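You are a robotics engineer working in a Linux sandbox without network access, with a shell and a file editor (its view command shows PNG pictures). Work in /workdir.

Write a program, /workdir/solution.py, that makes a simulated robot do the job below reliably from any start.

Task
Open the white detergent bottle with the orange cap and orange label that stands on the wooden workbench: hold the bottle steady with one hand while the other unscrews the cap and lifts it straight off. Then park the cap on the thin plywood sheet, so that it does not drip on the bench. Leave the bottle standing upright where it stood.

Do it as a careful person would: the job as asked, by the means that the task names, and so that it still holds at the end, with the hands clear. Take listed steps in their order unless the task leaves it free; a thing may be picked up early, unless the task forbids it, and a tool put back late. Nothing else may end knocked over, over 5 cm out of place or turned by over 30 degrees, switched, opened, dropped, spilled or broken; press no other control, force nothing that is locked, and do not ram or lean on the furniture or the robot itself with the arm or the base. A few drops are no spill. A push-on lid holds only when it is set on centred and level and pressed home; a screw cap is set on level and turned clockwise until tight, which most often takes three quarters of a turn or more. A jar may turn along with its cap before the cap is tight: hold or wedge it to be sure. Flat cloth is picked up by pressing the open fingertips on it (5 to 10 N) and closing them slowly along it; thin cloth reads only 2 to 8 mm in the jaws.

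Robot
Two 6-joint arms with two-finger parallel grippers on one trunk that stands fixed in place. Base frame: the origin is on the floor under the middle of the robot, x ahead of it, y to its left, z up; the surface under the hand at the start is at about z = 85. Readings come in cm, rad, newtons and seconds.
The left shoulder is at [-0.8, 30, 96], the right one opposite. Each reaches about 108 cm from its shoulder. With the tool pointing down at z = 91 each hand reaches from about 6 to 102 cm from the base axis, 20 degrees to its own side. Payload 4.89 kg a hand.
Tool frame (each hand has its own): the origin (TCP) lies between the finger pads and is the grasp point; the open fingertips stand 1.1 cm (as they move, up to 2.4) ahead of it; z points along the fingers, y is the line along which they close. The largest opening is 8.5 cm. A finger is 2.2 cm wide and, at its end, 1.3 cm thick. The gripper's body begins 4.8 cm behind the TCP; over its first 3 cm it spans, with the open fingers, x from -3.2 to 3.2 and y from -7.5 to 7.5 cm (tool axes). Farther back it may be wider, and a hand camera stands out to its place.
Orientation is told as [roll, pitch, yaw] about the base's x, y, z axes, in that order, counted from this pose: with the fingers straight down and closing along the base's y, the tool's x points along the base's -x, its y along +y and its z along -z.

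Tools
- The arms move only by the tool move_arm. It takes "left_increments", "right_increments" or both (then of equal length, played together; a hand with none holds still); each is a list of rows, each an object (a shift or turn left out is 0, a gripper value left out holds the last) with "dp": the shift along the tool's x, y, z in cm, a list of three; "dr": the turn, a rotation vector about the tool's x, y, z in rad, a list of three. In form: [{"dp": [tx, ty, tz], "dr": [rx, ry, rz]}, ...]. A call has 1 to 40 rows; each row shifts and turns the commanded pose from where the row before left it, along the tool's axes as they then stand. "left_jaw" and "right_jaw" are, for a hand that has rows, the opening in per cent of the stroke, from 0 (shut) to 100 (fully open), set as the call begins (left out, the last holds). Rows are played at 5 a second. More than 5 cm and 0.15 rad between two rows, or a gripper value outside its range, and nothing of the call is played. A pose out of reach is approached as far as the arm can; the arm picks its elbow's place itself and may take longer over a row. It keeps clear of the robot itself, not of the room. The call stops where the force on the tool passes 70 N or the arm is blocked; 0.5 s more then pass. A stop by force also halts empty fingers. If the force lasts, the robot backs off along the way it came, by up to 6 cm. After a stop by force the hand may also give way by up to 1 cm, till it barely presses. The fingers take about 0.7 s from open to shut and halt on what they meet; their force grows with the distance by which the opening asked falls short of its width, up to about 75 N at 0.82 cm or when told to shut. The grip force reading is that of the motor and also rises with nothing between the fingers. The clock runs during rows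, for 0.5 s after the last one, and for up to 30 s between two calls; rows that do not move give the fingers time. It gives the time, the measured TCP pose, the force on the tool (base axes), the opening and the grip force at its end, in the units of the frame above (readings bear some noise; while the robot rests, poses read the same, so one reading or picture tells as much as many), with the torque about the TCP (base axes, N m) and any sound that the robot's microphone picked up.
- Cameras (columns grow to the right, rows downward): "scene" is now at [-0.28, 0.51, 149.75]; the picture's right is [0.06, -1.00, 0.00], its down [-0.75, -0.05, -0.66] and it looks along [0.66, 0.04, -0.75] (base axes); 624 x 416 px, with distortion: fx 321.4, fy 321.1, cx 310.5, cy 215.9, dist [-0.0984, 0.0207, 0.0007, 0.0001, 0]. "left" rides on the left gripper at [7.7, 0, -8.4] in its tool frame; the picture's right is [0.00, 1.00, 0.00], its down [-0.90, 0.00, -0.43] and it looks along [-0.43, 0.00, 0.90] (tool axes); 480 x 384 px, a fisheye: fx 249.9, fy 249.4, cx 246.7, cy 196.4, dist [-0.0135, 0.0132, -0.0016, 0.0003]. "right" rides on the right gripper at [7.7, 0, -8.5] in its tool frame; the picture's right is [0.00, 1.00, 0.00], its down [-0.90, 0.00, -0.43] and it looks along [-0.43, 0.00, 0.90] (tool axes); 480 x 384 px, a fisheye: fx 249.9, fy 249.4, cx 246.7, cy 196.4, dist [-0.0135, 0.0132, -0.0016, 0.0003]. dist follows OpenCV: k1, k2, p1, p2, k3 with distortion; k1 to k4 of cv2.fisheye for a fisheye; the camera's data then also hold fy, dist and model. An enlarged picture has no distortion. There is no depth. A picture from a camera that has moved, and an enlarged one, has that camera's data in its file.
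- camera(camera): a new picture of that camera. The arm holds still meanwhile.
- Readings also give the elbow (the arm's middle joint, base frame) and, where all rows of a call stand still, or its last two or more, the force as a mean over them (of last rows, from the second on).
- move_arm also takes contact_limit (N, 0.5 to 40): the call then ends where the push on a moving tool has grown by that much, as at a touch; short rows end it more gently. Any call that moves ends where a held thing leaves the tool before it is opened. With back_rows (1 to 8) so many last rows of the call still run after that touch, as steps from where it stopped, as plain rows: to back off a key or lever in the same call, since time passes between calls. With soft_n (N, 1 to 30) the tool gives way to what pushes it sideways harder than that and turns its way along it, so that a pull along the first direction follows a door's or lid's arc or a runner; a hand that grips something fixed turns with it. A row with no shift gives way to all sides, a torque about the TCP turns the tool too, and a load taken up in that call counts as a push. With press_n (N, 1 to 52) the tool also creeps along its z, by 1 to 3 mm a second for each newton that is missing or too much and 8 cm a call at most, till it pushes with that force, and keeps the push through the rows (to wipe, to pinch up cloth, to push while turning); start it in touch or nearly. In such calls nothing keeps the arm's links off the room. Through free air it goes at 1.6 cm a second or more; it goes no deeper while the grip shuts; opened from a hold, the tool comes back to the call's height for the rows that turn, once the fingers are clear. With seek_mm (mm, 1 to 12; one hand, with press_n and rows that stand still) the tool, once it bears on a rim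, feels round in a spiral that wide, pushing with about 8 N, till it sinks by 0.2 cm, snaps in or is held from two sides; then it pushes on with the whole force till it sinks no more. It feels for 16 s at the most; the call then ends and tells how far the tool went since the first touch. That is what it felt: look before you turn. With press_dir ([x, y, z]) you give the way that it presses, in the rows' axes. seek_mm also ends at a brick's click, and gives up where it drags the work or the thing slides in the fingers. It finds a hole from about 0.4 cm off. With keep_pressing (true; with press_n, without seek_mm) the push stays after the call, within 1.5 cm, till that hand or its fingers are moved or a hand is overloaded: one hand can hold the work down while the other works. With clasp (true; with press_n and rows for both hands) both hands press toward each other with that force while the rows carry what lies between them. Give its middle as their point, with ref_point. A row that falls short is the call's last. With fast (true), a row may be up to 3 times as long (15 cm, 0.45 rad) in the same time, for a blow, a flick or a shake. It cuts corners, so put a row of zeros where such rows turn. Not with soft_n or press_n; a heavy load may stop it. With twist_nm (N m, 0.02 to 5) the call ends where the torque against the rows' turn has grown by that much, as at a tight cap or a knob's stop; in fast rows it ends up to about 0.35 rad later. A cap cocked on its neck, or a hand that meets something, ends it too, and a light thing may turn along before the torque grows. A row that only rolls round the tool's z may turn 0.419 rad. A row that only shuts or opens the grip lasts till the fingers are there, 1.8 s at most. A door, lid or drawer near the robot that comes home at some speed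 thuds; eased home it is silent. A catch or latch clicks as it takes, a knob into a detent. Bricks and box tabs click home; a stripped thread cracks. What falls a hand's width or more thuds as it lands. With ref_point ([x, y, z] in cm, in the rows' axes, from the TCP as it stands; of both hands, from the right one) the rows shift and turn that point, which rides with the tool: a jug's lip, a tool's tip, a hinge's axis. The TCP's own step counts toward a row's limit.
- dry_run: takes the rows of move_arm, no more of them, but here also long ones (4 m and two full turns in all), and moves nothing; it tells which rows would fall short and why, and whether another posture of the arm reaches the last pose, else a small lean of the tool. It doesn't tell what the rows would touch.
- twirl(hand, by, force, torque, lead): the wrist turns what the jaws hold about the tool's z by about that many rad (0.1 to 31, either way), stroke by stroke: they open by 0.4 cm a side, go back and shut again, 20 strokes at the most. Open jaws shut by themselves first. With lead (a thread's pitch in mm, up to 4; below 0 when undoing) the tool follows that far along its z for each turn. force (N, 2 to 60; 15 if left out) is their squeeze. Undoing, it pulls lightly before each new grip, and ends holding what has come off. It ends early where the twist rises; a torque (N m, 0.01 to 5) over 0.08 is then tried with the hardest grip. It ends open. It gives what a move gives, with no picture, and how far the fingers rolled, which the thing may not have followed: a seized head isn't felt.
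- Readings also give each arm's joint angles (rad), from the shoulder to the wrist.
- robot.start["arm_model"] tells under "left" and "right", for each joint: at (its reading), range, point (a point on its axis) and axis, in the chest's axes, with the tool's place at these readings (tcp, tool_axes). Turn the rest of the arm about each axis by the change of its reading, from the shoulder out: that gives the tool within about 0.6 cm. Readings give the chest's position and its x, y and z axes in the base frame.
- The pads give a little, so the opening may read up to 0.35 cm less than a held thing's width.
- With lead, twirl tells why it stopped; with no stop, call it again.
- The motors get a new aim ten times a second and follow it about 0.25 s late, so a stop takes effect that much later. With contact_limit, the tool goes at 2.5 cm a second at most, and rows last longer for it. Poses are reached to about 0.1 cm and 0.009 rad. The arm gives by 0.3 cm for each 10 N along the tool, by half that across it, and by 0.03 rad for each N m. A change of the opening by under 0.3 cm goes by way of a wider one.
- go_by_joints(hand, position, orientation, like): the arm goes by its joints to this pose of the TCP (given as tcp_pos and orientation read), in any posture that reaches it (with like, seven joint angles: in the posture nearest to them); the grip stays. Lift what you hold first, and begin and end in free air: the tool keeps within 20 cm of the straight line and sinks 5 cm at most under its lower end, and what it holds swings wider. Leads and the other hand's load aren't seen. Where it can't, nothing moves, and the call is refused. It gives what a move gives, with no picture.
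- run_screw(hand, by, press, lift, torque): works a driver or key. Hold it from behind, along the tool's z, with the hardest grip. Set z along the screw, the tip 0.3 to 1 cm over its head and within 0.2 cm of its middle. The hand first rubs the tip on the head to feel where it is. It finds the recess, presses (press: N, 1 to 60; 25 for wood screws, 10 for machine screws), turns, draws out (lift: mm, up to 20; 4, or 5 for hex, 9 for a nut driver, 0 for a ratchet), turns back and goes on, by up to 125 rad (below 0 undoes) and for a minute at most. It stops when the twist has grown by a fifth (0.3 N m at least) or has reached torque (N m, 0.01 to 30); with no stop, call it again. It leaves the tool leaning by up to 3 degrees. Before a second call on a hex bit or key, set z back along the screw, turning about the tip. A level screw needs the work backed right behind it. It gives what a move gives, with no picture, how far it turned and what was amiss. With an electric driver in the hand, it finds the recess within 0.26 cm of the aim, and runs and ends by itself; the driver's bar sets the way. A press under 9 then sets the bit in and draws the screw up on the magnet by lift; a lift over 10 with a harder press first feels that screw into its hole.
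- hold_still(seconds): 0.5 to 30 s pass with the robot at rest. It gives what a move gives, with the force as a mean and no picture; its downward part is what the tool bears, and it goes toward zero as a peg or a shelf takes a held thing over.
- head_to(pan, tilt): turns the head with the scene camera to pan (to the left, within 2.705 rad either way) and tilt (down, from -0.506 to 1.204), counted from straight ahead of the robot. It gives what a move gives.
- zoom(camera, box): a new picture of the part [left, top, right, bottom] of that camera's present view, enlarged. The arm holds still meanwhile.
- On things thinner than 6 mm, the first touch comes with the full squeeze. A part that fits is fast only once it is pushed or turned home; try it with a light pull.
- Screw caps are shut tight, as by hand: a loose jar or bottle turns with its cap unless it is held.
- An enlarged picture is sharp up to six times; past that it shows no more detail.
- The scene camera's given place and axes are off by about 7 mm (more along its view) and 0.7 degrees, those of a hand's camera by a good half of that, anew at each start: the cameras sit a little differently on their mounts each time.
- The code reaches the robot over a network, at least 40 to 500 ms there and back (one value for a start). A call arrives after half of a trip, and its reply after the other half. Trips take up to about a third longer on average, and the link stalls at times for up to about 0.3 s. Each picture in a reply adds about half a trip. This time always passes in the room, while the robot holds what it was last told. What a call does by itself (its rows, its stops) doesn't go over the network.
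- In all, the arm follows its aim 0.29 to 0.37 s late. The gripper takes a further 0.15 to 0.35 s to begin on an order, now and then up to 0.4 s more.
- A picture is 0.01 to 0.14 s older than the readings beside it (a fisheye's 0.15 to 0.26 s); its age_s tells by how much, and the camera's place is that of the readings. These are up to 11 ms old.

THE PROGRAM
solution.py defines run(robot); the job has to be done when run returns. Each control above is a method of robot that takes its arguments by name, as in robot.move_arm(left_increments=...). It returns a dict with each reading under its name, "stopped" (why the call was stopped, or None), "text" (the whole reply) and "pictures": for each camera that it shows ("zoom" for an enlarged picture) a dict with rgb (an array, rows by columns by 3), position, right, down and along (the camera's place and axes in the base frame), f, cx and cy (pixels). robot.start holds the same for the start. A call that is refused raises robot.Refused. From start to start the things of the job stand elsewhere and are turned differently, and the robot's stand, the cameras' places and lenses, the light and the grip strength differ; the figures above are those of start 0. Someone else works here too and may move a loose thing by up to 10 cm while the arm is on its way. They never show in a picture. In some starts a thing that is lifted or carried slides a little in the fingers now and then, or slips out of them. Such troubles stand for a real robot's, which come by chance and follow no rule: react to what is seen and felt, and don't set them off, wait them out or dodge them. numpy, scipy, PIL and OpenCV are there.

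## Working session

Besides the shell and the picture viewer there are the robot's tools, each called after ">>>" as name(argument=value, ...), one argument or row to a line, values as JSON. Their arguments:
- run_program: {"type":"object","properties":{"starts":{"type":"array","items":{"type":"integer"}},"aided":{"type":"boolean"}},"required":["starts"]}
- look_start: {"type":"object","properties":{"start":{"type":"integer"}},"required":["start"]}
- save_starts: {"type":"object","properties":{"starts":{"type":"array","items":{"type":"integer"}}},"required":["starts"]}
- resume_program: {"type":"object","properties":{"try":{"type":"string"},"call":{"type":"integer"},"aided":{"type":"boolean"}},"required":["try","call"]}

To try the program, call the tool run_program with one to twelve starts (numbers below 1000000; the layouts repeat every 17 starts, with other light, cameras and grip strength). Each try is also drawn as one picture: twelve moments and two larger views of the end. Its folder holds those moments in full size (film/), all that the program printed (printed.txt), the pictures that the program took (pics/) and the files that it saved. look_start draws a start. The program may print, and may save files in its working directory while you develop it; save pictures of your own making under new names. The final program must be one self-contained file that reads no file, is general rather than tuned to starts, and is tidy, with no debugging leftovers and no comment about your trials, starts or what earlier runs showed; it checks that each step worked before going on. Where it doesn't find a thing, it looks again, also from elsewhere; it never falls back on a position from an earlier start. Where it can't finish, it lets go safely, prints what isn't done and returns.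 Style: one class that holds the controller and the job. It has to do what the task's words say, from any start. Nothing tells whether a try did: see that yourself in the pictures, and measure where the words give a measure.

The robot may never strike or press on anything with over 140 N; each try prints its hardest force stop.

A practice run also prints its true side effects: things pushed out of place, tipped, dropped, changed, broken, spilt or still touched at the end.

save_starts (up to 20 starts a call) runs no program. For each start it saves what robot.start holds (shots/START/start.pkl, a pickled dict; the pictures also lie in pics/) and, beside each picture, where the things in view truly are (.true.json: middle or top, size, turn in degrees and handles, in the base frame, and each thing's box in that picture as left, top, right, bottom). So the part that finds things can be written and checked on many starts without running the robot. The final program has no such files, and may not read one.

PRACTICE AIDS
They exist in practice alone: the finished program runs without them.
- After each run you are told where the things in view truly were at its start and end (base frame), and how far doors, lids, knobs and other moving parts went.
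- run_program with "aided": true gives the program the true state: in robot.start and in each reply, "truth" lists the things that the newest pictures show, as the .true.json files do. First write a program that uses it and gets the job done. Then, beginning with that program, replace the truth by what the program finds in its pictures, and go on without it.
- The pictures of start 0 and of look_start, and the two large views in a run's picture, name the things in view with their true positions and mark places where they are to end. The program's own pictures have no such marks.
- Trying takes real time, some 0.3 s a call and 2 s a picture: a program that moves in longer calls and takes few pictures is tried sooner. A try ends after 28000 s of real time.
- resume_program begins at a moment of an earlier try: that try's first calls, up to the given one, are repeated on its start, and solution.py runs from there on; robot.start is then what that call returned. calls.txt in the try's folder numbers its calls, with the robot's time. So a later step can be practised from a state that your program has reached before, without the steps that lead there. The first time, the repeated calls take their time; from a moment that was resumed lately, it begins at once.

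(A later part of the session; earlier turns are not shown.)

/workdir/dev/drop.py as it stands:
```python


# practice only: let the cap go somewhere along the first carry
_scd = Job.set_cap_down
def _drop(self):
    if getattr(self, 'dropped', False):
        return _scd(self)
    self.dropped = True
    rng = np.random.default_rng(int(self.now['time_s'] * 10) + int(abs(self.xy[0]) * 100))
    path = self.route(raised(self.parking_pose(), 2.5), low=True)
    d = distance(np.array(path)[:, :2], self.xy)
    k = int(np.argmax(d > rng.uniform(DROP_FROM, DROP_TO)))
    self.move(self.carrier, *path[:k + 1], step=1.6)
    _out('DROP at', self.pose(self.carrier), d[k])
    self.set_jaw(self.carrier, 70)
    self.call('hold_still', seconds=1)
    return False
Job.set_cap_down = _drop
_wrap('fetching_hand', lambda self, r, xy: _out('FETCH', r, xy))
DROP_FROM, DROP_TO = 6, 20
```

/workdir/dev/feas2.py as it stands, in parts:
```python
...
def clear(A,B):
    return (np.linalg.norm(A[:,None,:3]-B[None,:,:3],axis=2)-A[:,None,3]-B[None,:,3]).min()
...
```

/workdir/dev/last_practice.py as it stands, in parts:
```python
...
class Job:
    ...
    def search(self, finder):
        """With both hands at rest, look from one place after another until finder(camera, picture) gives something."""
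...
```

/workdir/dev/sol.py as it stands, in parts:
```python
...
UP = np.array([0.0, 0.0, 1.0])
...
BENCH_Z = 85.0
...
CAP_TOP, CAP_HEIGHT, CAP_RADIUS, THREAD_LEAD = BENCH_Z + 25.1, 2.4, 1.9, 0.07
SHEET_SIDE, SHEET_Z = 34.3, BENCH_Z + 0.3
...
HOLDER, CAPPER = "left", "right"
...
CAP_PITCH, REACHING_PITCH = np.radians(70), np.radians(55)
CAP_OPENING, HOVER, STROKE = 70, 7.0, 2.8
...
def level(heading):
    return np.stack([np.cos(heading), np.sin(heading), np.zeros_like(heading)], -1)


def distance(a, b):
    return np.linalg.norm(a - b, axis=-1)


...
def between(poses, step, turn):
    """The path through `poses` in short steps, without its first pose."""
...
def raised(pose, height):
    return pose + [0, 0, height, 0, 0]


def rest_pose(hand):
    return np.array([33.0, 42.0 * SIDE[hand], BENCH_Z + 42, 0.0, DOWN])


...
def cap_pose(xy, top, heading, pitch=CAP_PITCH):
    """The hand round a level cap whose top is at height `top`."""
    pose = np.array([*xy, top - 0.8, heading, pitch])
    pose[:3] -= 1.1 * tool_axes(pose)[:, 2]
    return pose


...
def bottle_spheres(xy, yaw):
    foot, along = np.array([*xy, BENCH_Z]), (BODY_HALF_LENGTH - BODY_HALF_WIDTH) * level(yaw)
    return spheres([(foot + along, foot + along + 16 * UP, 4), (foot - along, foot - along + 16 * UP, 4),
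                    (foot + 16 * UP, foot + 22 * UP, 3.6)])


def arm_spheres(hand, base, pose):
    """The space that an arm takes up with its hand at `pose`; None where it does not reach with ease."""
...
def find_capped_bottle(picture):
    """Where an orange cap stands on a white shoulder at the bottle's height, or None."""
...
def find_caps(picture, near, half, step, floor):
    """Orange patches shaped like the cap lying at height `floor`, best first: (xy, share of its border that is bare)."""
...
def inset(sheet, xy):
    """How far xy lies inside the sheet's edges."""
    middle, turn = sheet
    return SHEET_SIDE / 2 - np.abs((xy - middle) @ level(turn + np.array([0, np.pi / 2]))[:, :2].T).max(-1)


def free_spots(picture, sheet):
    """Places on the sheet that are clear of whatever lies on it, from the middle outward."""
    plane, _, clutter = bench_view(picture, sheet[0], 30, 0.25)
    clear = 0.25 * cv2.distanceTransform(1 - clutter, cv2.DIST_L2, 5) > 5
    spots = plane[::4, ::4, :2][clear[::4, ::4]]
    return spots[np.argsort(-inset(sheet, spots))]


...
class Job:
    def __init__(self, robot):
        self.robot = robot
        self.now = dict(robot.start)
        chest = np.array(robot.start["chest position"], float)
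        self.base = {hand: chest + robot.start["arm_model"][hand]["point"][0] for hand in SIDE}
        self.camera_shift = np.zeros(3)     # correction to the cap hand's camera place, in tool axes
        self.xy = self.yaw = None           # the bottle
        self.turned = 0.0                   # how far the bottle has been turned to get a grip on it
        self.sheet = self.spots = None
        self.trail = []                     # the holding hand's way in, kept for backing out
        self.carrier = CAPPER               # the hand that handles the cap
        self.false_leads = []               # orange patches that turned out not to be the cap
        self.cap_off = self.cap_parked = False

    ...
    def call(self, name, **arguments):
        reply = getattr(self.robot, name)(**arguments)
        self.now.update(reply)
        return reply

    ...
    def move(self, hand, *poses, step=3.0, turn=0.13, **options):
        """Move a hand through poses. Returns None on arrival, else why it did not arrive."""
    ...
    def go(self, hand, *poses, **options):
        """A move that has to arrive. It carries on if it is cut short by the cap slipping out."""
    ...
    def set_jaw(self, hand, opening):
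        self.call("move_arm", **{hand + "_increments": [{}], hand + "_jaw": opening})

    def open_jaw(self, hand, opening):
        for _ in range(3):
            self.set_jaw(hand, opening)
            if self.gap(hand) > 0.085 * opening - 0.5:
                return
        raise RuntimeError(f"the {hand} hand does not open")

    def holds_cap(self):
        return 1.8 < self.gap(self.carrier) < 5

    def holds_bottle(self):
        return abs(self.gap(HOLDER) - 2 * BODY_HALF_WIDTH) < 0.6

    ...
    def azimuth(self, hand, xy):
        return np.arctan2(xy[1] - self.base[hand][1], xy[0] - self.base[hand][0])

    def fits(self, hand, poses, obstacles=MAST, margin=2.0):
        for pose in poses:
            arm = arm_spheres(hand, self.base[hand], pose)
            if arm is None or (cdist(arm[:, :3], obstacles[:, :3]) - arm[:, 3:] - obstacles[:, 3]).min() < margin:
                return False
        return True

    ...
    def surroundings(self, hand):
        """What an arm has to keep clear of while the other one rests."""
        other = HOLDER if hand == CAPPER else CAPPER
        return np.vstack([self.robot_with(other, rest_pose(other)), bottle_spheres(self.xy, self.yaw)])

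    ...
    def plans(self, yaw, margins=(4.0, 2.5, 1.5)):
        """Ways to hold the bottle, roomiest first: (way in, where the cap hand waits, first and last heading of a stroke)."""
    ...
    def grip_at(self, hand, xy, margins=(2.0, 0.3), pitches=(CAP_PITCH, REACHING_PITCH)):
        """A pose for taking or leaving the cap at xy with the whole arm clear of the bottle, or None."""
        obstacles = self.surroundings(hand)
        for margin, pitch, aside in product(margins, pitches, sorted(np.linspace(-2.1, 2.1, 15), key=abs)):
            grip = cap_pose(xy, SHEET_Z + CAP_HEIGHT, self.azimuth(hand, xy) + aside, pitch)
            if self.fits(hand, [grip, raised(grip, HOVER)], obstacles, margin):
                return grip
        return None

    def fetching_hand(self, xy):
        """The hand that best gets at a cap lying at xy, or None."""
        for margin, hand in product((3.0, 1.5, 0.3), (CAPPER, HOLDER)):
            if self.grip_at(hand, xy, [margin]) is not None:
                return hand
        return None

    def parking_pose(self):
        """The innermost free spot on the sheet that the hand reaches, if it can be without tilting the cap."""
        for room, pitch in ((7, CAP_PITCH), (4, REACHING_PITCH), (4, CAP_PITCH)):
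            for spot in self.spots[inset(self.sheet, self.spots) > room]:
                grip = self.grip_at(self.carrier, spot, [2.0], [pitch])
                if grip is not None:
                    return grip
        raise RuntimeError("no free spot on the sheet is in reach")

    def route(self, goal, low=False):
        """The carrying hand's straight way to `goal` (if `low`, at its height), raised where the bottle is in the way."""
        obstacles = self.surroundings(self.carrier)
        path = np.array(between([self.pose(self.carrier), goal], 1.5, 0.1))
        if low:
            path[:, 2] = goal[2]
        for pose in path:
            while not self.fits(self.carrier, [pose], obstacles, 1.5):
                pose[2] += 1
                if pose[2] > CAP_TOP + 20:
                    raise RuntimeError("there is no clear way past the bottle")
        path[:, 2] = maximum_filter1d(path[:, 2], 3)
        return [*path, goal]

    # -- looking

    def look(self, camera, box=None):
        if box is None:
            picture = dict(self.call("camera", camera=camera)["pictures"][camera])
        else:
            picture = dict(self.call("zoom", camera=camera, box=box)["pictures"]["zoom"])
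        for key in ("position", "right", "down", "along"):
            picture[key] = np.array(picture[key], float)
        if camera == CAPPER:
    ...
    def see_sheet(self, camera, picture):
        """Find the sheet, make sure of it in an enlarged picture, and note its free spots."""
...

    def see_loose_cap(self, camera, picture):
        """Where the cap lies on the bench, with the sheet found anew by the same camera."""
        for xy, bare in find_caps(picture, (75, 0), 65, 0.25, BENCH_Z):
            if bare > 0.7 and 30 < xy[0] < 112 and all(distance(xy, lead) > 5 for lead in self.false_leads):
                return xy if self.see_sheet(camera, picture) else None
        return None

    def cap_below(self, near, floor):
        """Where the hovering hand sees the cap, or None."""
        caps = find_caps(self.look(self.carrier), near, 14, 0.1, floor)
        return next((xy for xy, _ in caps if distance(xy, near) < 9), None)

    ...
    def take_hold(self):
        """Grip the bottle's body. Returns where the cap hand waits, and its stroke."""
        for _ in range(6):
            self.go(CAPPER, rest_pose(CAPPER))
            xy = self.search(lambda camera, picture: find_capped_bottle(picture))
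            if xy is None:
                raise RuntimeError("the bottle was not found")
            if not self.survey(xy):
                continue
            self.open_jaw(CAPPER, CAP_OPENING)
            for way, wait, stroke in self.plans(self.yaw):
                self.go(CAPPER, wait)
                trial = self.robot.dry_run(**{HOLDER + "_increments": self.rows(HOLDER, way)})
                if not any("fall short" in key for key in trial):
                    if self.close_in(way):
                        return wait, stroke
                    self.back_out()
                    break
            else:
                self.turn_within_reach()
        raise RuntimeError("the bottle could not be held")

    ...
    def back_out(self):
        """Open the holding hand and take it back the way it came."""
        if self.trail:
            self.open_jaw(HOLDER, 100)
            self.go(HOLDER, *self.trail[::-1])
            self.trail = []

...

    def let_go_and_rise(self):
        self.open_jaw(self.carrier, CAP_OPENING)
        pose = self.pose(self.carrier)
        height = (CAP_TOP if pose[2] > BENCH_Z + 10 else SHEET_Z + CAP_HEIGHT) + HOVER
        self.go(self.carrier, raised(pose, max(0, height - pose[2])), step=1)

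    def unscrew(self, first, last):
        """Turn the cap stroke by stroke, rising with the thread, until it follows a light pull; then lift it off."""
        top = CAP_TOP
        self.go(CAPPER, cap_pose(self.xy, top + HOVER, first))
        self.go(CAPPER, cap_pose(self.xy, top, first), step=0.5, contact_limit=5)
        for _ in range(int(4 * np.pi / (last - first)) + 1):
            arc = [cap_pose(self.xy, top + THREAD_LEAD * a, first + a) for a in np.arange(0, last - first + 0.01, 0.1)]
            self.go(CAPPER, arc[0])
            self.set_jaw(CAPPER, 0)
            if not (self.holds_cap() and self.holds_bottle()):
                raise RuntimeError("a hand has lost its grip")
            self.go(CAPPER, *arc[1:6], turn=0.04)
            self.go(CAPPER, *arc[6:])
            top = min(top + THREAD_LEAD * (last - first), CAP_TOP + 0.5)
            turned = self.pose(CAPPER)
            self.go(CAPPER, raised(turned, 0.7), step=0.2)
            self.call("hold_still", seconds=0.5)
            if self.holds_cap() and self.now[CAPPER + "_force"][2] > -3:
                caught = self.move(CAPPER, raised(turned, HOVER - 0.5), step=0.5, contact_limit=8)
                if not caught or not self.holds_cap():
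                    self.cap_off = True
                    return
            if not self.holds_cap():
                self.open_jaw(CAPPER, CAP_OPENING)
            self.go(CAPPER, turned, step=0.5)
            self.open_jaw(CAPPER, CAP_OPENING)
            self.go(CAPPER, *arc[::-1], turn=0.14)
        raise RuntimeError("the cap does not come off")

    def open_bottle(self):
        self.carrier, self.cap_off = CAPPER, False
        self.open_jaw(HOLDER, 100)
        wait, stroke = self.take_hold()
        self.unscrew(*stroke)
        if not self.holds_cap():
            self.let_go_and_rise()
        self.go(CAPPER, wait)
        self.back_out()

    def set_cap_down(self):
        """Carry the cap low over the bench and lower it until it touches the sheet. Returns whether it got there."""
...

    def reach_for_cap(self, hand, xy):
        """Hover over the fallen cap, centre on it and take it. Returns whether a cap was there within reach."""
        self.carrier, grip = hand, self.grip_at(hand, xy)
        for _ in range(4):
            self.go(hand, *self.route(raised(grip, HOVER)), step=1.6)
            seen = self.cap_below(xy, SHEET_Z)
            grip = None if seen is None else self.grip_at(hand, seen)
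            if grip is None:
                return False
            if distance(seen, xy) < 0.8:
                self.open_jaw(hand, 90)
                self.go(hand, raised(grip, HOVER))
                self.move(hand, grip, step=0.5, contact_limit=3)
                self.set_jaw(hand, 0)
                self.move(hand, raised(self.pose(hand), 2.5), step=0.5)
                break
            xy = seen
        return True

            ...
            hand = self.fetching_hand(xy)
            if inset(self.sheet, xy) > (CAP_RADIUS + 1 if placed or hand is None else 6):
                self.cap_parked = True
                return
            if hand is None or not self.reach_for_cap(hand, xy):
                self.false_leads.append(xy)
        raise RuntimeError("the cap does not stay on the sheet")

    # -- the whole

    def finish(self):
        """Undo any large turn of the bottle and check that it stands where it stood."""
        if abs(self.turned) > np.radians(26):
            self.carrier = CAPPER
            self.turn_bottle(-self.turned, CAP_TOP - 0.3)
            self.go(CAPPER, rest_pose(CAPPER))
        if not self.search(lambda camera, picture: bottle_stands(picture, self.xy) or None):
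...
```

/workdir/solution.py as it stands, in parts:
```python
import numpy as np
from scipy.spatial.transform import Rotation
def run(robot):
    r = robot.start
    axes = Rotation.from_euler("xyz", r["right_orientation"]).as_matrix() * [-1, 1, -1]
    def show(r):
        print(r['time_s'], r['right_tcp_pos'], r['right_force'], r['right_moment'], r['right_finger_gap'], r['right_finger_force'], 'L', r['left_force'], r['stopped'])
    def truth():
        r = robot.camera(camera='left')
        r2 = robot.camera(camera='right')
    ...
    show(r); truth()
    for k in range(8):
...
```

```bash
cd /workdir; for d in runs/01[2345]_*; do echo -n "$(basename $d): "; sed -n '/PARK/,$p' $d/log.txt | grep -E "stopped in" | grep -E "^(right|left)" | python -c "
import sys,re
for l in sys.stdin:
    p=re.search(r'\[(.*?)\]',l).group(1).split()
    print(('slip' if 'left the' in l else 'touch'),p[2],p[4],'|',end=' ')
print()
"; done; for s in 1 2 5 9 12; do echo "== $s"; sed -n '/DROP/,$p' runs/015_start$s/log.txt | grep -E "DROP|truth|FETCH|BELOW|jaw 0" | uniq | cut -c1-150; done
```

```text
012_start0: touch 87.81 1.22 | 
013_start1: touch 88.01 1.22 | 
013_start12: touch 88.63 1.22 | 
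013_start14: slip 90.46 1.22 | touch 87.98 1.22 | 
013_start16: touch 87.86 1.22 | 
013_start3: slip 90.35 1.22 | 
013_start6: touch 87.94 1.22 | 
013_start8: touch 88.17 0.96 | 
013_start9: touch 88.02 1.22 | 
014_start10: touch 87.97 1.22 | 
014_start11: touch 87.85 1.22 | 
014_start13: touch 88. 1.22 | 
014_start15: touch 87.91 1.22 | 
014_start17: touch 88.34 1.22 | 
014_start18: touch 87.85 1.22 | 
014_start19: touch 87.96 1.22 | 
014_start2: touch 87.89 1.22 | 
014_start20: slip 97.43 1.23 | slip 90.43 1.23 | 
014_start4: touch 88.29 0.96 | 
014_start5: touch 87.88 1.22 | 
014_start7: touch 87.94 1.22 | 
015_start0: slip 90.39 1.22 | touch 87.97 1.22 | 
015_start1: touch 88.34 1.22 | 
015_start12: touch 88.34 1.22 | 
015_start2: touch 88.2 1.22 | 
015_start4: 
015_start5: touch 88.31 1.22 | 
015_start8: slip 99.26 1.11 | slip 90.39 0.97 | slip 95.75 1. | 
015_start9: touch 88.27 1.22 | 
== 1
DROP at [ 68.83 -10.75 109.59   1.18   1.22] 13.413115776053958
   truth ('det', [62.5, -22.3, 97.4], 131.0, 0) ('lid', [61.2, -7.2, 86.2], 74.0, 180)
FETCH right [60.15 -6.93]
   truth ('det', [62.5, -22.3, 97.4], 131.0, 0) ('lid', [61.2, -7.2, 86.2], 74.0, 180)
CAP BELOW [61.14 -7.15]
   truth ('det', [62.5, -22.3, 97.4], 131.0, 0) ('lid', [61.2, -7.2, 86.2], 74.0, 180)
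CAP BELOW [61.19 -7.18]
right t 181.5 [60.84 -7.1  88.02 -0.04  1.22] F [0.4, -0.1, 0.1] Mz 0.0 gap 3.81 66.8 jaw 0
   truth ('det', [62.5, -22.3, 97.4], 131.0, 0) ('lid', [83.5, 14.0, 86.5], 78.0, 180)
FETCH right [83.11 14.34]
   truth ('det', [62.5, -22.3, 97.4], 131.0, 0) ('lid', [83.5, 14.0, 86.5], 78.0, 180)
== 2
DROP at [ 75.86 -20.9  110.43   1.3    1.22] 8.008194866251946
   truth ('det', [72.1, -27.9, 97.4], -175.0, 0) ('lid', [85.2, -22.8, 86.2], 129.0, 0)
FETCH right [ 85.95 -21.19]
   truth ('det', [72.1, -27.9, 97.4], -175.0, 0) ('lid', [85.2, -22.8, 86.2], 129.0, 0)
CAP BELOW [ 85.17 -23.01]
   truth ('det', [72.1, -27.9, 97.4], -175.0, 0) ('lid', [85.2, -22.8, 86.2], 129.0, 0)
CAP BELOW [ 85.19 -22.98]
right t 208.9 [ 85.37 -23.24  87.89   2.34   1.22] F [-0.7, -0.8, 0.3] Mz 0.0 gap 3.91 88.8 jaw 0
   truth ('det', [72.1, -27.9, 97.4], -175.0, 0) ('lid', [91.1, 4.7, 86.5], 6.0, 0)
FETCH right [92.22  6.64]
   truth ('det', [72.1, -27.9, 97.4], -175.0, 0) ('lid', [91.1, 4.7, 86.5], 6.0, 0)
== 5
DROP at [65.59 -4.38 95.51  1.44  1.22] 16.681621891579802
   truth ('det', [51.1, -11.3, 97.4], -47.0, 0) ('lid', [83.2, -18.8, 87.0], -58.0, 90)
FETCH right [ 85.2 -17.7]
   truth ('det', [51.1, -11.3, 97.4], -47.0, 0) ('lid', [83.2, -18.8, 87.0], -58.0, 90)
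CAP BELOW [ 83.68 -18.6 ]
   truth ('det', [51.1, -11.3, 97.4], -47.0, 0) ('lid', [83.2, -18.8, 87.0], -58.0, 90)
CAP BELOW [ 83.74 -18.54]
right t 185.2 [ 83.42 -18.57  88.01   0.29   1.21] F [0.3, 0.2, 0.7] Mz -0.01 gap 4.4 73.1 jaw 0
   truth ('det', [51.1, -11.3, 97.4], -47.0, 0) ('lid', [88.6, 7.7, 87.3], -44.0, 90)
FETCH right [91.48  9.24]
   truth ('det', [51.1, -11.3, 97.4], -47.0, 0) ('lid', [88.6, 7.7, 87.3], -44.0, 90)
== 9
DROP at [ 63.83 -11.25 109.4    0.77   1.22] 11.877409917493422
   truth ('det', [54.2, -18.0, 97.4], 22.0, 0) ('lid', [68.1, -13.2, 86.2], -77.0, 0)
FETCH right [ 67.64 -13.08]
   truth ('det', [54.2, -18.0, 97.4], 22.0, 0) ('lid', [68.1, -13.2, 86.2], -77.0, 0)
CAP BELOW [ 68.23 -13.39]
right t 230.5 [ 68.52 -13.6   87.97   2.53   1.22] F [-0.7, -0.1, -1.2] Mz 0.0 gap 3.96 69.4 jaw 0
   truth ('det', [54.2, -18.0, 97.4], 22.0, 0) ('lid', [85.0, 4.0, 86.5], -141.0, 0)
FETCH right [84.97  4.48]
   truth ('det', [54.2, -18.0, 97.4], 22.0, 0) ('lid', [85.0, 4.0, 86.5], -141.0, 0)
== 12
DROP at [ 67.38   7.62 108.56   1.64   1.22] 11.955349645716923
   truth ('det', [56.5, 3.2, 97.4], -164.0, 0) ('lid', [54.8, 10.5, 86.2], -73.0, 180)
FETCH left [54.31 11.48]
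   truth ('det', [56.5, 3.2, 97.4], -164.0, 0) ('lid', [54.8, 10.5, 86.2], -73.0, 180)
CAP BELOW [54.69 10.1 ]
   truth ('det', [56.5, 3.2, 97.4], -164.0, 0) ('lid', [54.8, 10.5, 86.2], -73.0, 180)
CAP BELOW [54.79 10.07]
left t 192.8 [54.34 10.65 87.86 -0.88  0.96] F [0.3, 0.3, -0.4] Mz 0.01 gap 3.88 80.8 jaw 0
   truth ('det', [56.5, 3.2, 97.4], -164.0, 0) ('lid', [82.8, 15.6, 86.5], -45.0, 180)
FETCH right [82.12 16.44]
   truth ('det', [56.5, 3.2, 97.4], -164.0, 0) ('lid', [82.8, 15.6, 86.5], -45.0, 180)
```

```bash
cd /workdir/dev; cat > t9.py <<'E'
from sol import *
import json,pickle,sys,time
from multiprocessing import Pool
class R: pass
r=R();r.start=pickle.load(open(f'shots/0/start.pkl','rb'))
j=Job(r)
def can(p,pitches,margin,asides=np.linspace(-2.1,2.1,15)):
    for hand in ('right','left'):
        ob=j.surroundings(hand)
        for pitch in pitches:
            for a in asides:
                gg=cap_pose(p,SHEET_Z+2.4,j.azimuth(hand,p)+a,np.radians(pitch))
                if j.fits(hand,[gg,raised(gg,7)],ob,margin): return True
    return False
def job(s):
    T=json.load(open(f'shots/{s}/pics/000_scene.true.json'))['things']
    xy=np.array(T[0]['centre'][:2]); sh=np.array([x for x in T if x['name'].startswith('ply')][0]['centre'][:2]); yaw=np.radians(T[0]['yaw'])
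    j.xy,j.yaw=xy,yaw
    out=[]
    for x in np.arange(26,-11,-2.):
        line=''
        for y in np.arange(18,-13,-2.):
            p=xy+[x,y]
            if (cdist([[*p,86]],bottle_spheres(xy,yaw)[:,:3])).min()<5: line+='B'; continue
            c='.' if can(p,(70,55),0.3) else 'a' if can(p,(70,55),0.3,np.linspace(-3,3,41)) else 'f' if can(p,(90,110,125),0.3) else 'g' if can(p,(45,140),0.3) else '#'
            line+=c
        out.append(line)
    return out
L=[0,2,4,5,9,14]
with Pool(2) as P: res=P.map(job,L)
print(L)
for rows in zip(*res): print('   '.join(rows))
E
time python t9.py
```

```text
[0, 2, 4, 5, 9, 14]
................   g##..aa.........   #####ggg........   ................   ................   ................
................   ggg.............   g#####gaa.......   ................   ................   ................
................   ..ag............   g####...........   ................   ................   ................
................   ...aaa..........   ggg#gfa.........   ................   ................   ................
................   ................   ..gg#ga.........   ................   ................   ................
................   ................   ...ggg..........   ................   ................   ................
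................   ................   .....aa.........   ................   ................   ................
................   ................   ................   ................   ................   ................
................   .......aa.......   .......#a.......   ................   ................   .......aaa......
.........a......   .......####.....   ......aa###.....   ................   ........##......   ........a##.....
........####....   .......#BBB#....   ......g###B#g...   ........#BB##...   .......#BB##....   .......##BB#....
......##BBBB#...   ......#BBBBB#...   ......g#BBBB#...   .......#BBBB#...   ......#BBBB#....   .......#BBBB#...
......#BBBBBB#..   ......#BBBBB#...   ......#BBBBBB...   ......#BBBBBB...   ......#BBBBB#...   ......#BBBBB#...
.....#BBBBBBB#..   ......#BBBBB#...   ......BBBBBBB...   ......BBBBBBB...   ......#BBBBB#...   ......#BBBBB#...
.....#BBBBBB#...   ......#BBBBB#...   ......BBBBBB#...   ......BBBBBB#...   ......#BBBBB#...   ......#BBBBB#...
......#BBBB##...   ......#BBBBB#...   ......#BBBB#....   ......#BBBB#....   .......#BBBB#...   ......#BBBB#....
.......####.....   .......#BBB#....   ......g#B##.....   ......##BB#.....   .......##BB#....   .......#BB##....
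................   ........###.....   ................   ................   .........##.....   ........##......
................   ................   ................   ................   ................   ................
real	0m48.722s
user	1m25.148s
sys	0m0.171s
```

```bash
cd /workdir/dev; cp sol.py sol_v2.py; python - <<'E'
s=open('sol.py').read()
def rep(a,b,n=1):
    global s
    assert s.count(a)==n,(a,s.count(a))
    s=s.replace(a,b)
def block(a,b,new):
    global s
    i=s.index(a); k=s.index(b,i)
    s=s[:i]+new+s[k:]
rep("sorted(np.linspace(-2.1, 2.1, 15), key=abs)","sorted(np.linspace(-2.8, 2.8, 25), key=abs)")
rep('''    """Places on the sheet that are clear of whatever lies on it, from the middle outward."""''','''    """Places on and about the sheet that are clear of whatever lies there."""''')
rep('''    spots = plane[::4, ::4, :2][clear[::4, ::4]]
    return spots[np.argsort(-inset(sheet, spots))]
''','''    return plane[::4, ::4, :2][clear[::4, ::4]]
''')
block('    def parking_pose(','    # -- looking','''    def parking_pose(self):
        """A free spot well inside the sheet that the hand reaches, if it can be without tilting the cap."""
        depth = inset(self.sheet, self.spots)
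        order = np.argsort(0.1 * distance(self.spots, self.pose(self.carrier)[:2]) - np.minimum(depth, 12))
        for least, pitch in ((7, CAP_PITCH), (4, REACHING_PITCH), (4, CAP_PITCH)):
            for spot in self.spots[order[depth[order] > least]]:
                grip = self.grip_at(self.carrier, spot, [2.0], [pitch])
                if grip is not None:
                    return grip
        raise RuntimeError("no free spot on the sheet is in reach")

    def route(self, goal, low=False):
        """The carrying hand's straight way to `goal` (if `low`, at the goal's height).

        It is raised where the bottle is in the way, and drawn in where the arm would be too short.
        """
        hand, obstacles = self.carrier, self.surroundings(self.carrier)
        path = np.array(between([self.pose(hand), goal], 1.5, 0.1))
        if low:
            path[:, 2] = goal[2]
        for pose in path:
            for _ in range(50):
                if self.fits(hand, [pose], obstacles, 1.5):
                    break
                too_far = arm_spheres(hand, self.base[hand], pose) is None
                pose[:3] += -0.5 * level(self.azimuth(hand, pose)) if too_far else UP
            else:
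                raise RuntimeError("there is no clear way past the bottle")
        path[:, 2] = maximum_filter1d(path[:, 2], 3)
        return [*path, goal]

''')
block('    def see_loose_cap(','    def cap_below(','''    def see_loose_cap(self, camera, picture):
        """Where the cap lies on the bench, with the sheet found anew by the same camera."""
        bottle = bottle_spheres(self.xy, self.yaw)[:, :3]
        for xy, bare in find_caps(picture, (75, 0), 65, 0.25, BENCH_Z):
            on_label = cdist(np.linspace(picture["position"], [*xy, BENCH_Z], 60), bottle).min() < 4.5
            ruled_out = any(distance(xy, lead) < 5 for lead in self.false_leads)
            if bare > 0.6 and 30 < xy[0] < 112 and not on_label and not ruled_out:
                return xy if self.see_sheet(camera, picture) else None
        return None

''')
block('    def let_go_and_rise(','    def open_bottle(','''    def let_go_and_rise(self):
        self.open_jaw(self.carrier, CAP_OPENING)
        pose = self.pose(self.carrier)
        if pose[2] < CAP_TOP + HOVER / 2:
            self.go(self.carrier, raised(pose, HOVER), step=1)

    def lift_off(self):
        """Pull lightly and, if the cap follows, lift it straight off. Returns whether it came off."""
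        turned = self.pose(CAPPER)
        self.go(CAPPER, raised(turned, 0.7), step=0.2)
        self.call("hold_still", seconds=0.5)
        if self.now[CAPPER + "_force"][2] < -3:
            self.go(CAPPER, turned, step=0.5)
        elif self.holds_cap():
            for pull in (8, 12):
                caught = self.move(CAPPER, raised(turned, HOVER - 0.5), step=0.5, contact_limit=pull)
                if not caught or not self.holds_cap():
                    return True
        return False

    def unscrew(self, first, last):
        """Turn the cap stroke by stroke, rising with the thread, until it comes off. Only the first stroke may be hard."""
        top, limit = CAP_TOP, {}
        self.go(CAPPER, cap_pose(self.xy, top + HOVER, first))
        self.go(CAPPER, cap_pose(self.xy, top, first), step=0.5, contact_limit=5)
        for _ in range(int(4 * np.pi / (last - first)) + 1):
            arc = [cap_pose(self.xy, top + THREAD_LEAD * a, first + a) for a in np.arange(0, last - first + 0.01, 0.1)]
            self.go(CAPPER, arc[0])
            self.set_jaw(CAPPER, 0)
            if not (self.holds_cap() and self.holds_bottle()):
                raise RuntimeError("a hand has lost its grip")
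            if not self.move(CAPPER, *arc[1:6], turn=0.04, **limit):
                self.move(CAPPER, *arc[6:], **limit)
            if self.lift_off():
                self.cap_off = True
                return
            angle = self.pose(CAPPER)[3] - first
            top, limit = min(top + THREAD_LEAD * angle, CAP_TOP + 0.5), {"twist_nm": 0.8}
            self.open_jaw(CAPPER, CAP_OPENING)
            self.go(CAPPER, *arc[max(0, round(angle / 0.1))::-1])
        raise RuntimeError("the cap does not come off")

''')
block('    def reach_for_cap(','    # -- the whole','''    def fetch_cap(self, xy):
        """Hover over the fallen cap with the hand that gets at it, centre on it and take it."""
        for _ in range(5):
            hand = self.fetching_hand(xy)
            if hand is None:
                raise RuntimeError("the cap has fallen out of reach")
            if hand != self.carrier:
                self.withdraw()
                self.carrier = hand
            grip = self.grip_at(hand, xy)
            self.go(hand, *self.route(raised(grip, HOVER)), step=1.6)
            seen = self.cap_below(xy, SHEET_Z)
            if seen is None:
                self.false_leads.append(xy)
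                return
            if distance(seen, xy) < 0.8:
                grip[:2] += seen - xy
                self.open_jaw(hand, 90)
                self.move(hand, grip, step=0.5, contact_limit=3)
                self.set_jaw(hand, 0)
                self.move(hand, raised(self.pose(hand), 2.5), step=0.5)
                return
            xy = seen

    def withdraw(self):
        """Open the carrying hand and take it to rest."""
        self.let_go_and_rise()
        self.go(self.carrier, *self.route(rest_pose(self.carrier)))

    def park_cap(self):
        """Set the cap on the sheet and look; if it has fallen or lies elsewhere, fetch it and set it down again."""
        for tries_left in range(10, -1, -1):
            placed = self.holds_cap() and self.set_cap_down()
            self.withdraw()
            xy = self.search(self.see_loose_cap)
            if xy is None:
                if self.search(lambda camera, picture: find_capped_bottle(picture)) is None:
                    raise RuntimeError("the cap is nowhere to be seen")
                self.open_bottle()
                continue
            self.cap_parked = inset(self.sheet, xy) > CAP_RADIUS + 1
            if self.cap_parked and (placed or not tries_left or self.fetching_hand(xy) is None):
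                return
            self.fetch_cap(xy)
        raise RuntimeError("the cap does not stay on the sheet")

''')
open('sol.py','w').write(s)
E
grep -n "def let_go_safely" -A14 sol.py
```

```text
824:    def let_go_safely(self):
825-        """Set down a loose cap that is still in the hand, open both hands and take them clear."""
826-        if self.cap_off and self.holds_cap():
827-            pose = self.pose(self.carrier)
828-            self.move(self.carrier, raised(pose, BENCH_Z + 1.5 - pose[2]), step=0.5, contact_limit=3)
829-        for step in (self.let_go_and_rise, self.back_out):
830-            try:
831-                step()
832-            except (RuntimeError, self.robot.Refused) as trouble:
833-                print(f"While letting go: {trouble}.")
834-
835-    def run(self):
836-        try:
837-            for hand in SIDE:
838-                pose = self.pose(hand)
```

```bash
cd /workdir/dev; python - <<'E'
s=open('sol.py').read()
def rep(a,b,n=1):
    global s
    assert s.count(a)==n,(a,s.count(a))
    s=s.replace(a,b)
rep('''        self.trail = []                     # the holding hand's way in, kept for backing out
''','''        self.trail = []                     # the holding hand's way in, kept for backing out
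        self.wait = None                    # where the cap hand keeps out of that way
''')
rep('''"""Grip the bottle's body. Returns where the cap hand waits, and its stroke."""''','''"""Grip the bottle's body. Returns the first and last heading of the cap hand's stroke."""''')
rep('''            for way, wait, stroke in self.plans(self.yaw):
                self.go(CAPPER, wait)
''','''            for way, self.wait, stroke in self.plans(self.yaw):
                self.go(CAPPER, self.wait)
''')
rep("return wait, stroke\n","return stroke\n")
rep('''        if self.trail:
            self.open_jaw(HOLDER, 100)
''','''        if self.trail:
            self.go(CAPPER, self.wait)
            self.open_jaw(HOLDER, 100)
''')
rep('''        wait, stroke = self.take_hold()
        self.unscrew(*stroke)
        if not self.holds_cap():
            self.let_go_and_rise()
        self.go(CAPPER, wait)
        self.back_out()
''','''        self.unscrew(*self.take_hold())
        if not self.holds_cap():
            self.let_go_and_rise()
        self.back_out()
''')
rep('''        for step in (self.let_go_and_rise, self.back_out):
''','''        for step in (self.let_go_and_rise, self.back_out, self.withdraw):
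''')
rep('''        self.go(self.carrier, *self.route(rest_pose(self.carrier)))

    def park_cap''','''        rest = rest_pose(self.carrier)
        self.go(self.carrier, *([rest] if self.xy is None else self.route(rest)))

    def park_cap''')
rep('''        if pose[2] < CAP_TOP + HOVER / 2:
            self.go(self.carrier, raised(pose, HOVER), step=1)
''','''        self.go(self.carrier, raised(pose, np.clip(CAP_TOP + HOVER - pose[2], 0, HOVER)), step=1)
''')
open('sol.py','w').write(s)
E
cd ..; cat dev/sol.py dev/logwrap.py dev/drop.py > solution.py
```

```text
(no output)
```

>>> run_program(
  starts=[0,3,4,6,7,8,11,13,14,16],
  aided=true,
)

```text
start 0: the program ran to its end; ended at 243 s after 96 calls; force stops 0; side effects: none; picture: runs/017_start0/film.png
truly, at the start (base frame, cm): detergent bottle middle [59.9, -26.6, 97.4], turned -65.0 degrees; lid middle [59.9, -26.6, 108.9], turned -65.0 degrees; plywood sheet middle [91.3, 20.7, 85.1], turned -74.0 degrees
truly, at the end (base frame, cm): detergent bottle middle [60.0, -26.7, 97.4], turned -65.0 degrees; lid middle [84.1, 15.1, 86.5], turned 118.0 degrees; plywood sheet middle [91.3, 20.7, 85.1], turned -74.0 degrees
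truly, parts that move: claw finger slides from 0 (shut) to 17 (open) mm: 0 at the start, 0 to 0 on the way, 0 at the end; wrist link turns from -90 (shut) to 90 (open) degrees: 0 at the start, 0 to 0 on the way, 0 at the end; forearm link turns from -75 (shut) to 105 (open) degrees: -0 at the start, -0 to -0 on the way, -0 at the end; upper arm link turns from -90 (shut) to 90 (open) degrees: -0 at the start, -0 to -0 on the way, -0 at the end; arm power switch slides from 0 (shut) to 14 (open) mm: 0 at the start, 0 to 0 on the way, 0 at the end; curl key slides from 0 (shut) to 2 (open) mm: -0 at the start, -0 to -0 on the way, -0 at the end; home key slides from 0 (shut) to 2 (open) mm: -0 at the start, -0 to -0 on the way, -0 at the end; turn dial turns from -70 (shut) to 70 (open) degrees: 0 at the start, 0 to 0 on the way, 0 at the end
Done: the cap lies on the sheet and the open bottle stands in its place.

start 3: the program ran to its end; ended at 265 s after 99 calls; force stops 0; side effects: none; picture: runs/017_start3/film.png
truly, at the start (base frame, cm): detergent bottle middle [64.3, -30.2, 97.4], turned 157.0 degrees; lid middle [64.3, -30.2, 108.9], turned 157.0 degrees; plywood sheet middle [86.3, 20.7, 85.1], turned -74.0 degrees
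truly, at the end (base frame, cm): detergent bottle middle [64.3, -30.2, 97.4], turned 157.0 degrees; lid middle [83.8, 13.3, 86.5], turned 139.0 degrees; plywood sheet middle [86.3, 20.7, 85.1], turned -74.0 degrees
truly, parts that move: claw finger slides from 0 (shut) to 17 (open) mm: 0 at the start, 0 to 0 on the way, 0 at the end; wrist link turns from -90 (shut) to 90 (open) degrees: 0 at the start, 0 to 0 on the way, 0 at the end; forearm link turns from -75 (shut) to 105 (open) degrees: -0 at the start, -0 to -0 on the way, -0 at the end; upper arm link turns from -90 (shut) to 90 (open) degrees: -0 at the start, -0 to -0 on the way, -0 at the end; arm power switch slides from 0 (shut) to 14 (open) mm: 0 at the start, 0 to 0 on the way, 0 at the end; curl key slides from 0 (shut) to 2 (open) mm: -0 at the start, -0 to -0 on the way, -0 at the end; home key slides from 0 (shut) to 2 (open) mm: -0 at the start, -0 to -0 on the way, -0 at the end; grip key slides from 0 (shut) to 2 (open) mm: -0 at the start, -0 to -0 on the way, -0 at the end
Done: the cap lies on the sheet and the open bottle stands in its place.

start 4: the program ran to its end; ended at 191 s after 75 calls; force stops 0; side effects: detergent/cap was dropped, not set down; picture: runs/017_start4/film.png
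truly, at the start (base frame, cm): detergent bottle middle [74.9, -29.4, 97.4], turned 131.0 degrees; lid middle [74.9, -29.4, 108.9], turned 131.0 degrees; plywood sheet middle [96.3, 15.7, 85.1], turned -74.0 degrees
truly, at the end (base frame, cm): detergent bottle middle [74.9, -29.4, 97.4], turned 131.0 degrees; lid middle [85.3, -23.3, 86.2], turned 63.0 degrees; plywood sheet middle [96.3, 15.7, 85.1], turned -74.0 degrees; short linear bearing middle [117.3, -7.2, 116.8], turned -91.0 degrees; small parts bin middle [122.7, -16.7, 108.7], turned -90.0 degrees; small parts bin middle [122.4, -29.4, 118.3], turned -90.0 degrees; upper arm link middle [97.0, -61.0, 101.2], turned to -0.0 degrees (shut -90.0, open 90.0); forearm link middle [97.0, -61.0, 111.7], turned to -0.0 degrees (shut -75.0, open 105.0); arm turntable middle [97.0, -61.0, 92.3], turned to -0.0 degrees (shut -135.0, open 135.0); large parts bin middle [120.7, -5.7, 116.8], turned -90.0 degrees; large parts bin middle [120.7, -42.5, 121.1], turned -90.0 degrees; ball bearing middle [121.4, -3.6, 116.7], turned -24.0 degrees; white robot arm middle [94.3, -61.0, 88.1], turned -90.0 degrees; ball bearing middle [121.4, -3.5, 117.9], turned -13.0 degrees; wide bore bearing middle [124.8, -6.7, 115.9], turned -79.0 degrees; long linear bearing middle [124.7, -7.7, 118.1], turned -89.0 degrees
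truly, parts that move: claw finger slides from 0 (shut) to 17 (open) mm: 0 at the start, 0 to 0 on the way, 0 at the end; wrist link turns from -90 (shut) to 90 (open) degrees: 0 at the start, 0 to 0 on the way, 0 at the end; forearm link turns from -75 (shut) to 105 (open) degrees: -0 at the start, -0 to -0 on the way, -0 at the end; arm power switch slides from 0 (shut) to 14 (open) mm: 0 at the start, 0 to 0 on the way, 0 at the end; upper arm link turns from -90 (shut) to 90 (open) degrees: -0 at the start, -0 to -0 on the way, -0 at the end; arm turntable turns from -135 (shut) to 135 (open) degrees: -0 at the start, -0 to -0 on the way, -0 at the end; turn dial turns from -70 (shut) to 70 (open) degrees: 0 at the start, 0 to 0 on the way, 0 at the end
While letting go: the right hand was held up (it fell short).
Stopped because the cap has fallen out of reach. Not done: parking the cap on the sheet, the last check of the bottle.

start 6: the program ran to its end; ended at 290 s after 113 calls; force stops 0; side effects: none; picture: runs/017_start6/film.png
truly, at the start (base frame, cm): detergent bottle middle [50.1, -30.1, 97.4], turned -156.0 degrees; lid middle [50.1, -30.1, 108.9], turned -156.0 degrees; plywood sheet middle [86.3, 10.7, 85.1], turned -74.0 degrees
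truly, at the end (base frame, cm): detergent bottle middle [50.2, -30.2, 97.4], turned -156.0 degrees; lid middle [81.4, 4.7, 86.5], turned -70.0 degrees; plywood sheet middle [86.3, 10.7, 85.1], turned -74.0 degrees
truly, parts that move: wire cutters handle turns from 0 (shut) to 22 (open) degrees: -0 at the start, -0 to -0 on the way, -0 at the end
The cap slipped out of the fingers.
Done: the cap lies on the sheet and the open bottle stands in its place.

start 7: the program ran to its end; ended at 223 s after 95 calls; force stops 0; side effects: none; picture: runs/017_start7/film.png
truly, at the start (base frame, cm): detergent bottle middle [64.9, -32.4, 97.4], turned 90.0 degrees; lid middle [64.9, -32.4, 108.9], turned 90.0 degrees; plywood sheet middle [91.3, 15.7, 85.1], turned -74.0 degrees
truly, at the end (base frame, cm): detergent bottle middle [64.9, -32.5, 97.4], turned 91.0 degrees; lid middle [88.7, 8.5, 86.5], turned 55.0 degrees; plywood sheet middle [91.3, 15.7, 85.1], turned -74.0 degrees
truly, parts that move: arm power switch slides from 0 (shut) to 14 (open) mm: 0 at the start, 0 to 0 on the way, 0 at the end; claw finger slides from 0 (shut) to 17 (open) mm: 0 at the start, 0 to 0 on the way, 0 at the end; wrist link turns from -90 (shut) to 90 (open) degrees: 0 at the start, 0 to 0 on the way, 0 at the end; forearm link turns from -75 (shut) to 105 (open) degrees: -0 at the start, -0 to -0 on the way, -0 at the end; upper arm link turns from -90 (shut) to 90 (open) degrees: -0 at the start, -0 to -0 on the way, -0 at the end; arm turntable turns from -135 (shut) to 135 (open) degrees: -0 at the start, -0 to -0 on the way, -0 at the end; turn dial turns from -70 (shut) to 70 (open) degrees: 0 at the start, 0 to 0 on the way, 0 at the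 end; curl key slides from 0 (shut) to 2 (open) mm: -0 at the start, -0 to -0 on the way, -0 at the end
Done: the cap lies on the sheet and the open bottle stands in its place.

start 8: the program ran to its end; ended at 299 s after 112 calls; force stops 0; side effects: none; picture: runs/017_start8/film.png
truly, at the start (base frame, cm): detergent bottle middle [57.0, -22.0, 97.4], turned 146.0 degrees; lid middle [57.0, -22.0, 108.9], turned 146.0 degrees; plywood sheet middle [96.3, 10.7, 85.1], turned -74.0 degrees
truly, at the end (base frame, cm): detergent bottle middle [57.0, -22.0, 97.4], turned 146.0 degrees; lid middle [90.2, 16.6, 86.5], turned -67.0 degrees; plywood sheet middle [96.3, 10.7, 85.1], turned -74.0 degrees
truly, parts that move: wire cutters handle turns from 0 (shut) to 22 (open) degrees: -0 at the start, -0 to -0 on the way, -0 at the end
The cap slipped out of the fingers.
Done: the cap lies on the sheet and the open bottle stands in its place.

start 11: the program ran to its end; ended at 239 s after 91 calls; force stops 0; side effects: none; picture: runs/017_start11/film.png
truly, at the start (base frame, cm): detergent bottle middle [55.3, -5.0, 97.4], turned 166.0 degrees; lid middle [55.3, -5.0, 108.9], turned 166.0 degrees; plywood sheet middle [96.3, 10.7, 85.1], turned -74.0 degrees
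truly, at the end (base frame, cm): detergent bottle middle [55.4, -4.9, 97.4], turned 166.0 degrees; lid middle [91.0, 5.0, 86.5], turned -33.0 degrees; plywood sheet middle [96.3, 10.7, 85.1], turned -74.0 degrees
truly, parts that move: wire cutters handle turns from 0 (shut) to 22 (open) degrees: -0 at the start, -0 to -0 on the way, -0 at the end
Done: the cap lies on the sheet and the open bottle stands in its place.

start 13: the program ran to its end; ended at 203 s after 80 calls; force stops 0; side effects: none; picture: runs/017_start13/film.png
truly, at the start (base frame, cm): detergent bottle middle [74.5, -32.7, 97.4], turned -81.0 degrees; lid middle [74.5, -32.7, 108.9], turned -81.0 degrees; plywood sheet middle [96.3, 15.6, 85.1], turned -74.0 degrees
truly, at the end (base frame, cm): detergent bottle middle [74.5, -32.8, 97.4], turned -81.0 degrees; lid middle [79.0, -25.3, 87.0], turned -92.0 degrees; plywood sheet middle [96.3, 15.6, 85.1], turned -74.0 degrees; arm power switch middle [87.8, -53.7, 89.0], slid to 0.0 (shut 0.0, open 1.4); upper arm link middle [97.0, -61.0, 101.2], turned to -0.0 degrees (shut -90.0, open 90.0); arm turntable middle [97.0, -61.0, 92.3], turned to -0.0 degrees (shut -135.0, open 135.0); forearm link middle [97.0, -61.0, 111.7], turned to -0.0 degrees (shut -75.0, open 105.0); white robot arm middle [94.2, -61.0, 88.1], turned -90.0 degrees; short linear bearing middle [117.3, -7.2, 116.8], turned -91.0 degrees; small parts bin middle [122.7, -16.7, 108.7], turned -90.0 degrees; wrist link middle [97.0, -61.0, 119.6], turned to 0.0 degrees (shut -90.0, open 90.0)
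truly, parts that move: claw finger slides from 0 (shut) to 17 (open) mm: 0 at the start, 0 to 0 on the way, 0 at the end; wrist link turns from -90 (shut) to 90 (open) degrees: 0 at the start, 0 to 0 on the way, 0 at the end; forearm link turns from -75 (shut) to 105 (open) degrees: -0 at the start, -0 to -0 on the way, -0 at the end; arm power switch slides from 0 (shut) to 14 (open) mm: 0 at the start, 0 to 0 on the way, 0 at the end; upper arm link turns from -90 (shut) to 90 (open) degrees: -0 at the start, -0 to -0 on the way, -0 at the end; curl key slides from 0 (shut) to 2 (open) mm: -0 at the start, -0 to -0 on the way, -0 at the end; arm turntable turns from -135 (shut) to 135 (open) degrees: -0 at the start, -0 to -0 on the way, -0 at the end; turn dial turns from -70 (shut) to 70 (open) degrees: 0 at the start, 0 to 0 on the way, 0 at the end
While letting go: the left hand was held up (it fell short).
Stopped because the cap has fallen out of reach. Not done: parking the cap on the sheet, the last check of the bottle.

start 14: the program ran to its end; ended at 272 s after 114 calls; force stops 0; side effects: none; picture: runs/017_start14/film.png
truly, at the start (base frame, cm): detergent bottle middle [51.9, -46.1, 97.4], turned 161.0 degrees; lid middle [51.9, -46.1, 108.9], turned 161.0 degrees; plywood sheet middle [91.3, 10.6, 85.1], turned -74.0 degrees
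truly, at the end (base frame, cm): detergent bottle middle [52.5, -46.5, 97.4], turned 160.0 degrees; lid middle [88.9, 5.3, 86.5], turned -99.0 degrees; plywood sheet middle [91.3, 10.6, 85.1], turned -74.0 degrees
truly, parts that move: claw finger slides from 0 (shut) to 17 (open) mm: 0 at the start, 0 to 0 on the way, 0 at the end; arm power switch slides from 0 (shut) to 14 (open) mm: 0 at the start, 0 to 0 on the way, 0 at the end; wrist link turns from -90 (shut) to 90 (open) degrees: 0 at the start, 0 to 0 on the way, 0 at the end; curl key slides from 0 (shut) to 2 (open) mm: -0 at the start, -0 to -0 on the way, -0 at the end; home key slides from 0 (shut) to 2 (open) mm: -0 at the start, -0 to -0 on the way, -0 at the end; grip key slides from 0 (shut) to 2 (open) mm: -0 at the start, -0 to -0 on the way, -0 at the end; turn dial turns from -70 (shut) to 70 (open) degrees: 0 at the start, 0 to 0 on the way, 0 at the end; forearm link turns from -75 (shut) to 105 (open) degrees: -0 at the start, -0 to -0 on the way, -0 at the end
Done: the cap lies on the sheet and the open bottle stands in its place.

start 16: the program ran to its end; ended at 250 s after 89 calls; force stops 0; side effects: none; picture: runs/017_start16/film.png
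truly, at the start (base frame, cm): detergent bottle middle [49.7, -27.1, 97.4], turned -173.0 degrees; lid middle [49.7, -27.1, 108.9], turned -173.0 degrees; plywood sheet middle [91.3, 15.7, 85.1], turned -74.0 degrees
truly, at the end (base frame, cm): detergent bottle middle [49.7, -27.1, 97.4], turned -173.0 degrees; lid middle [82.4, 14.3, 86.5], turned 109.0 degrees; plywood sheet middle [91.3, 15.7, 85.1], turned -74.0 degrees
truly, parts that move: wire cutters handle turns from 0 (shut) to 22 (open) degrees: -0 at the start, -0 to -0 on the way, -0 at the end
Done: the cap lies on the sheet and the open bottle stands in its place.
```

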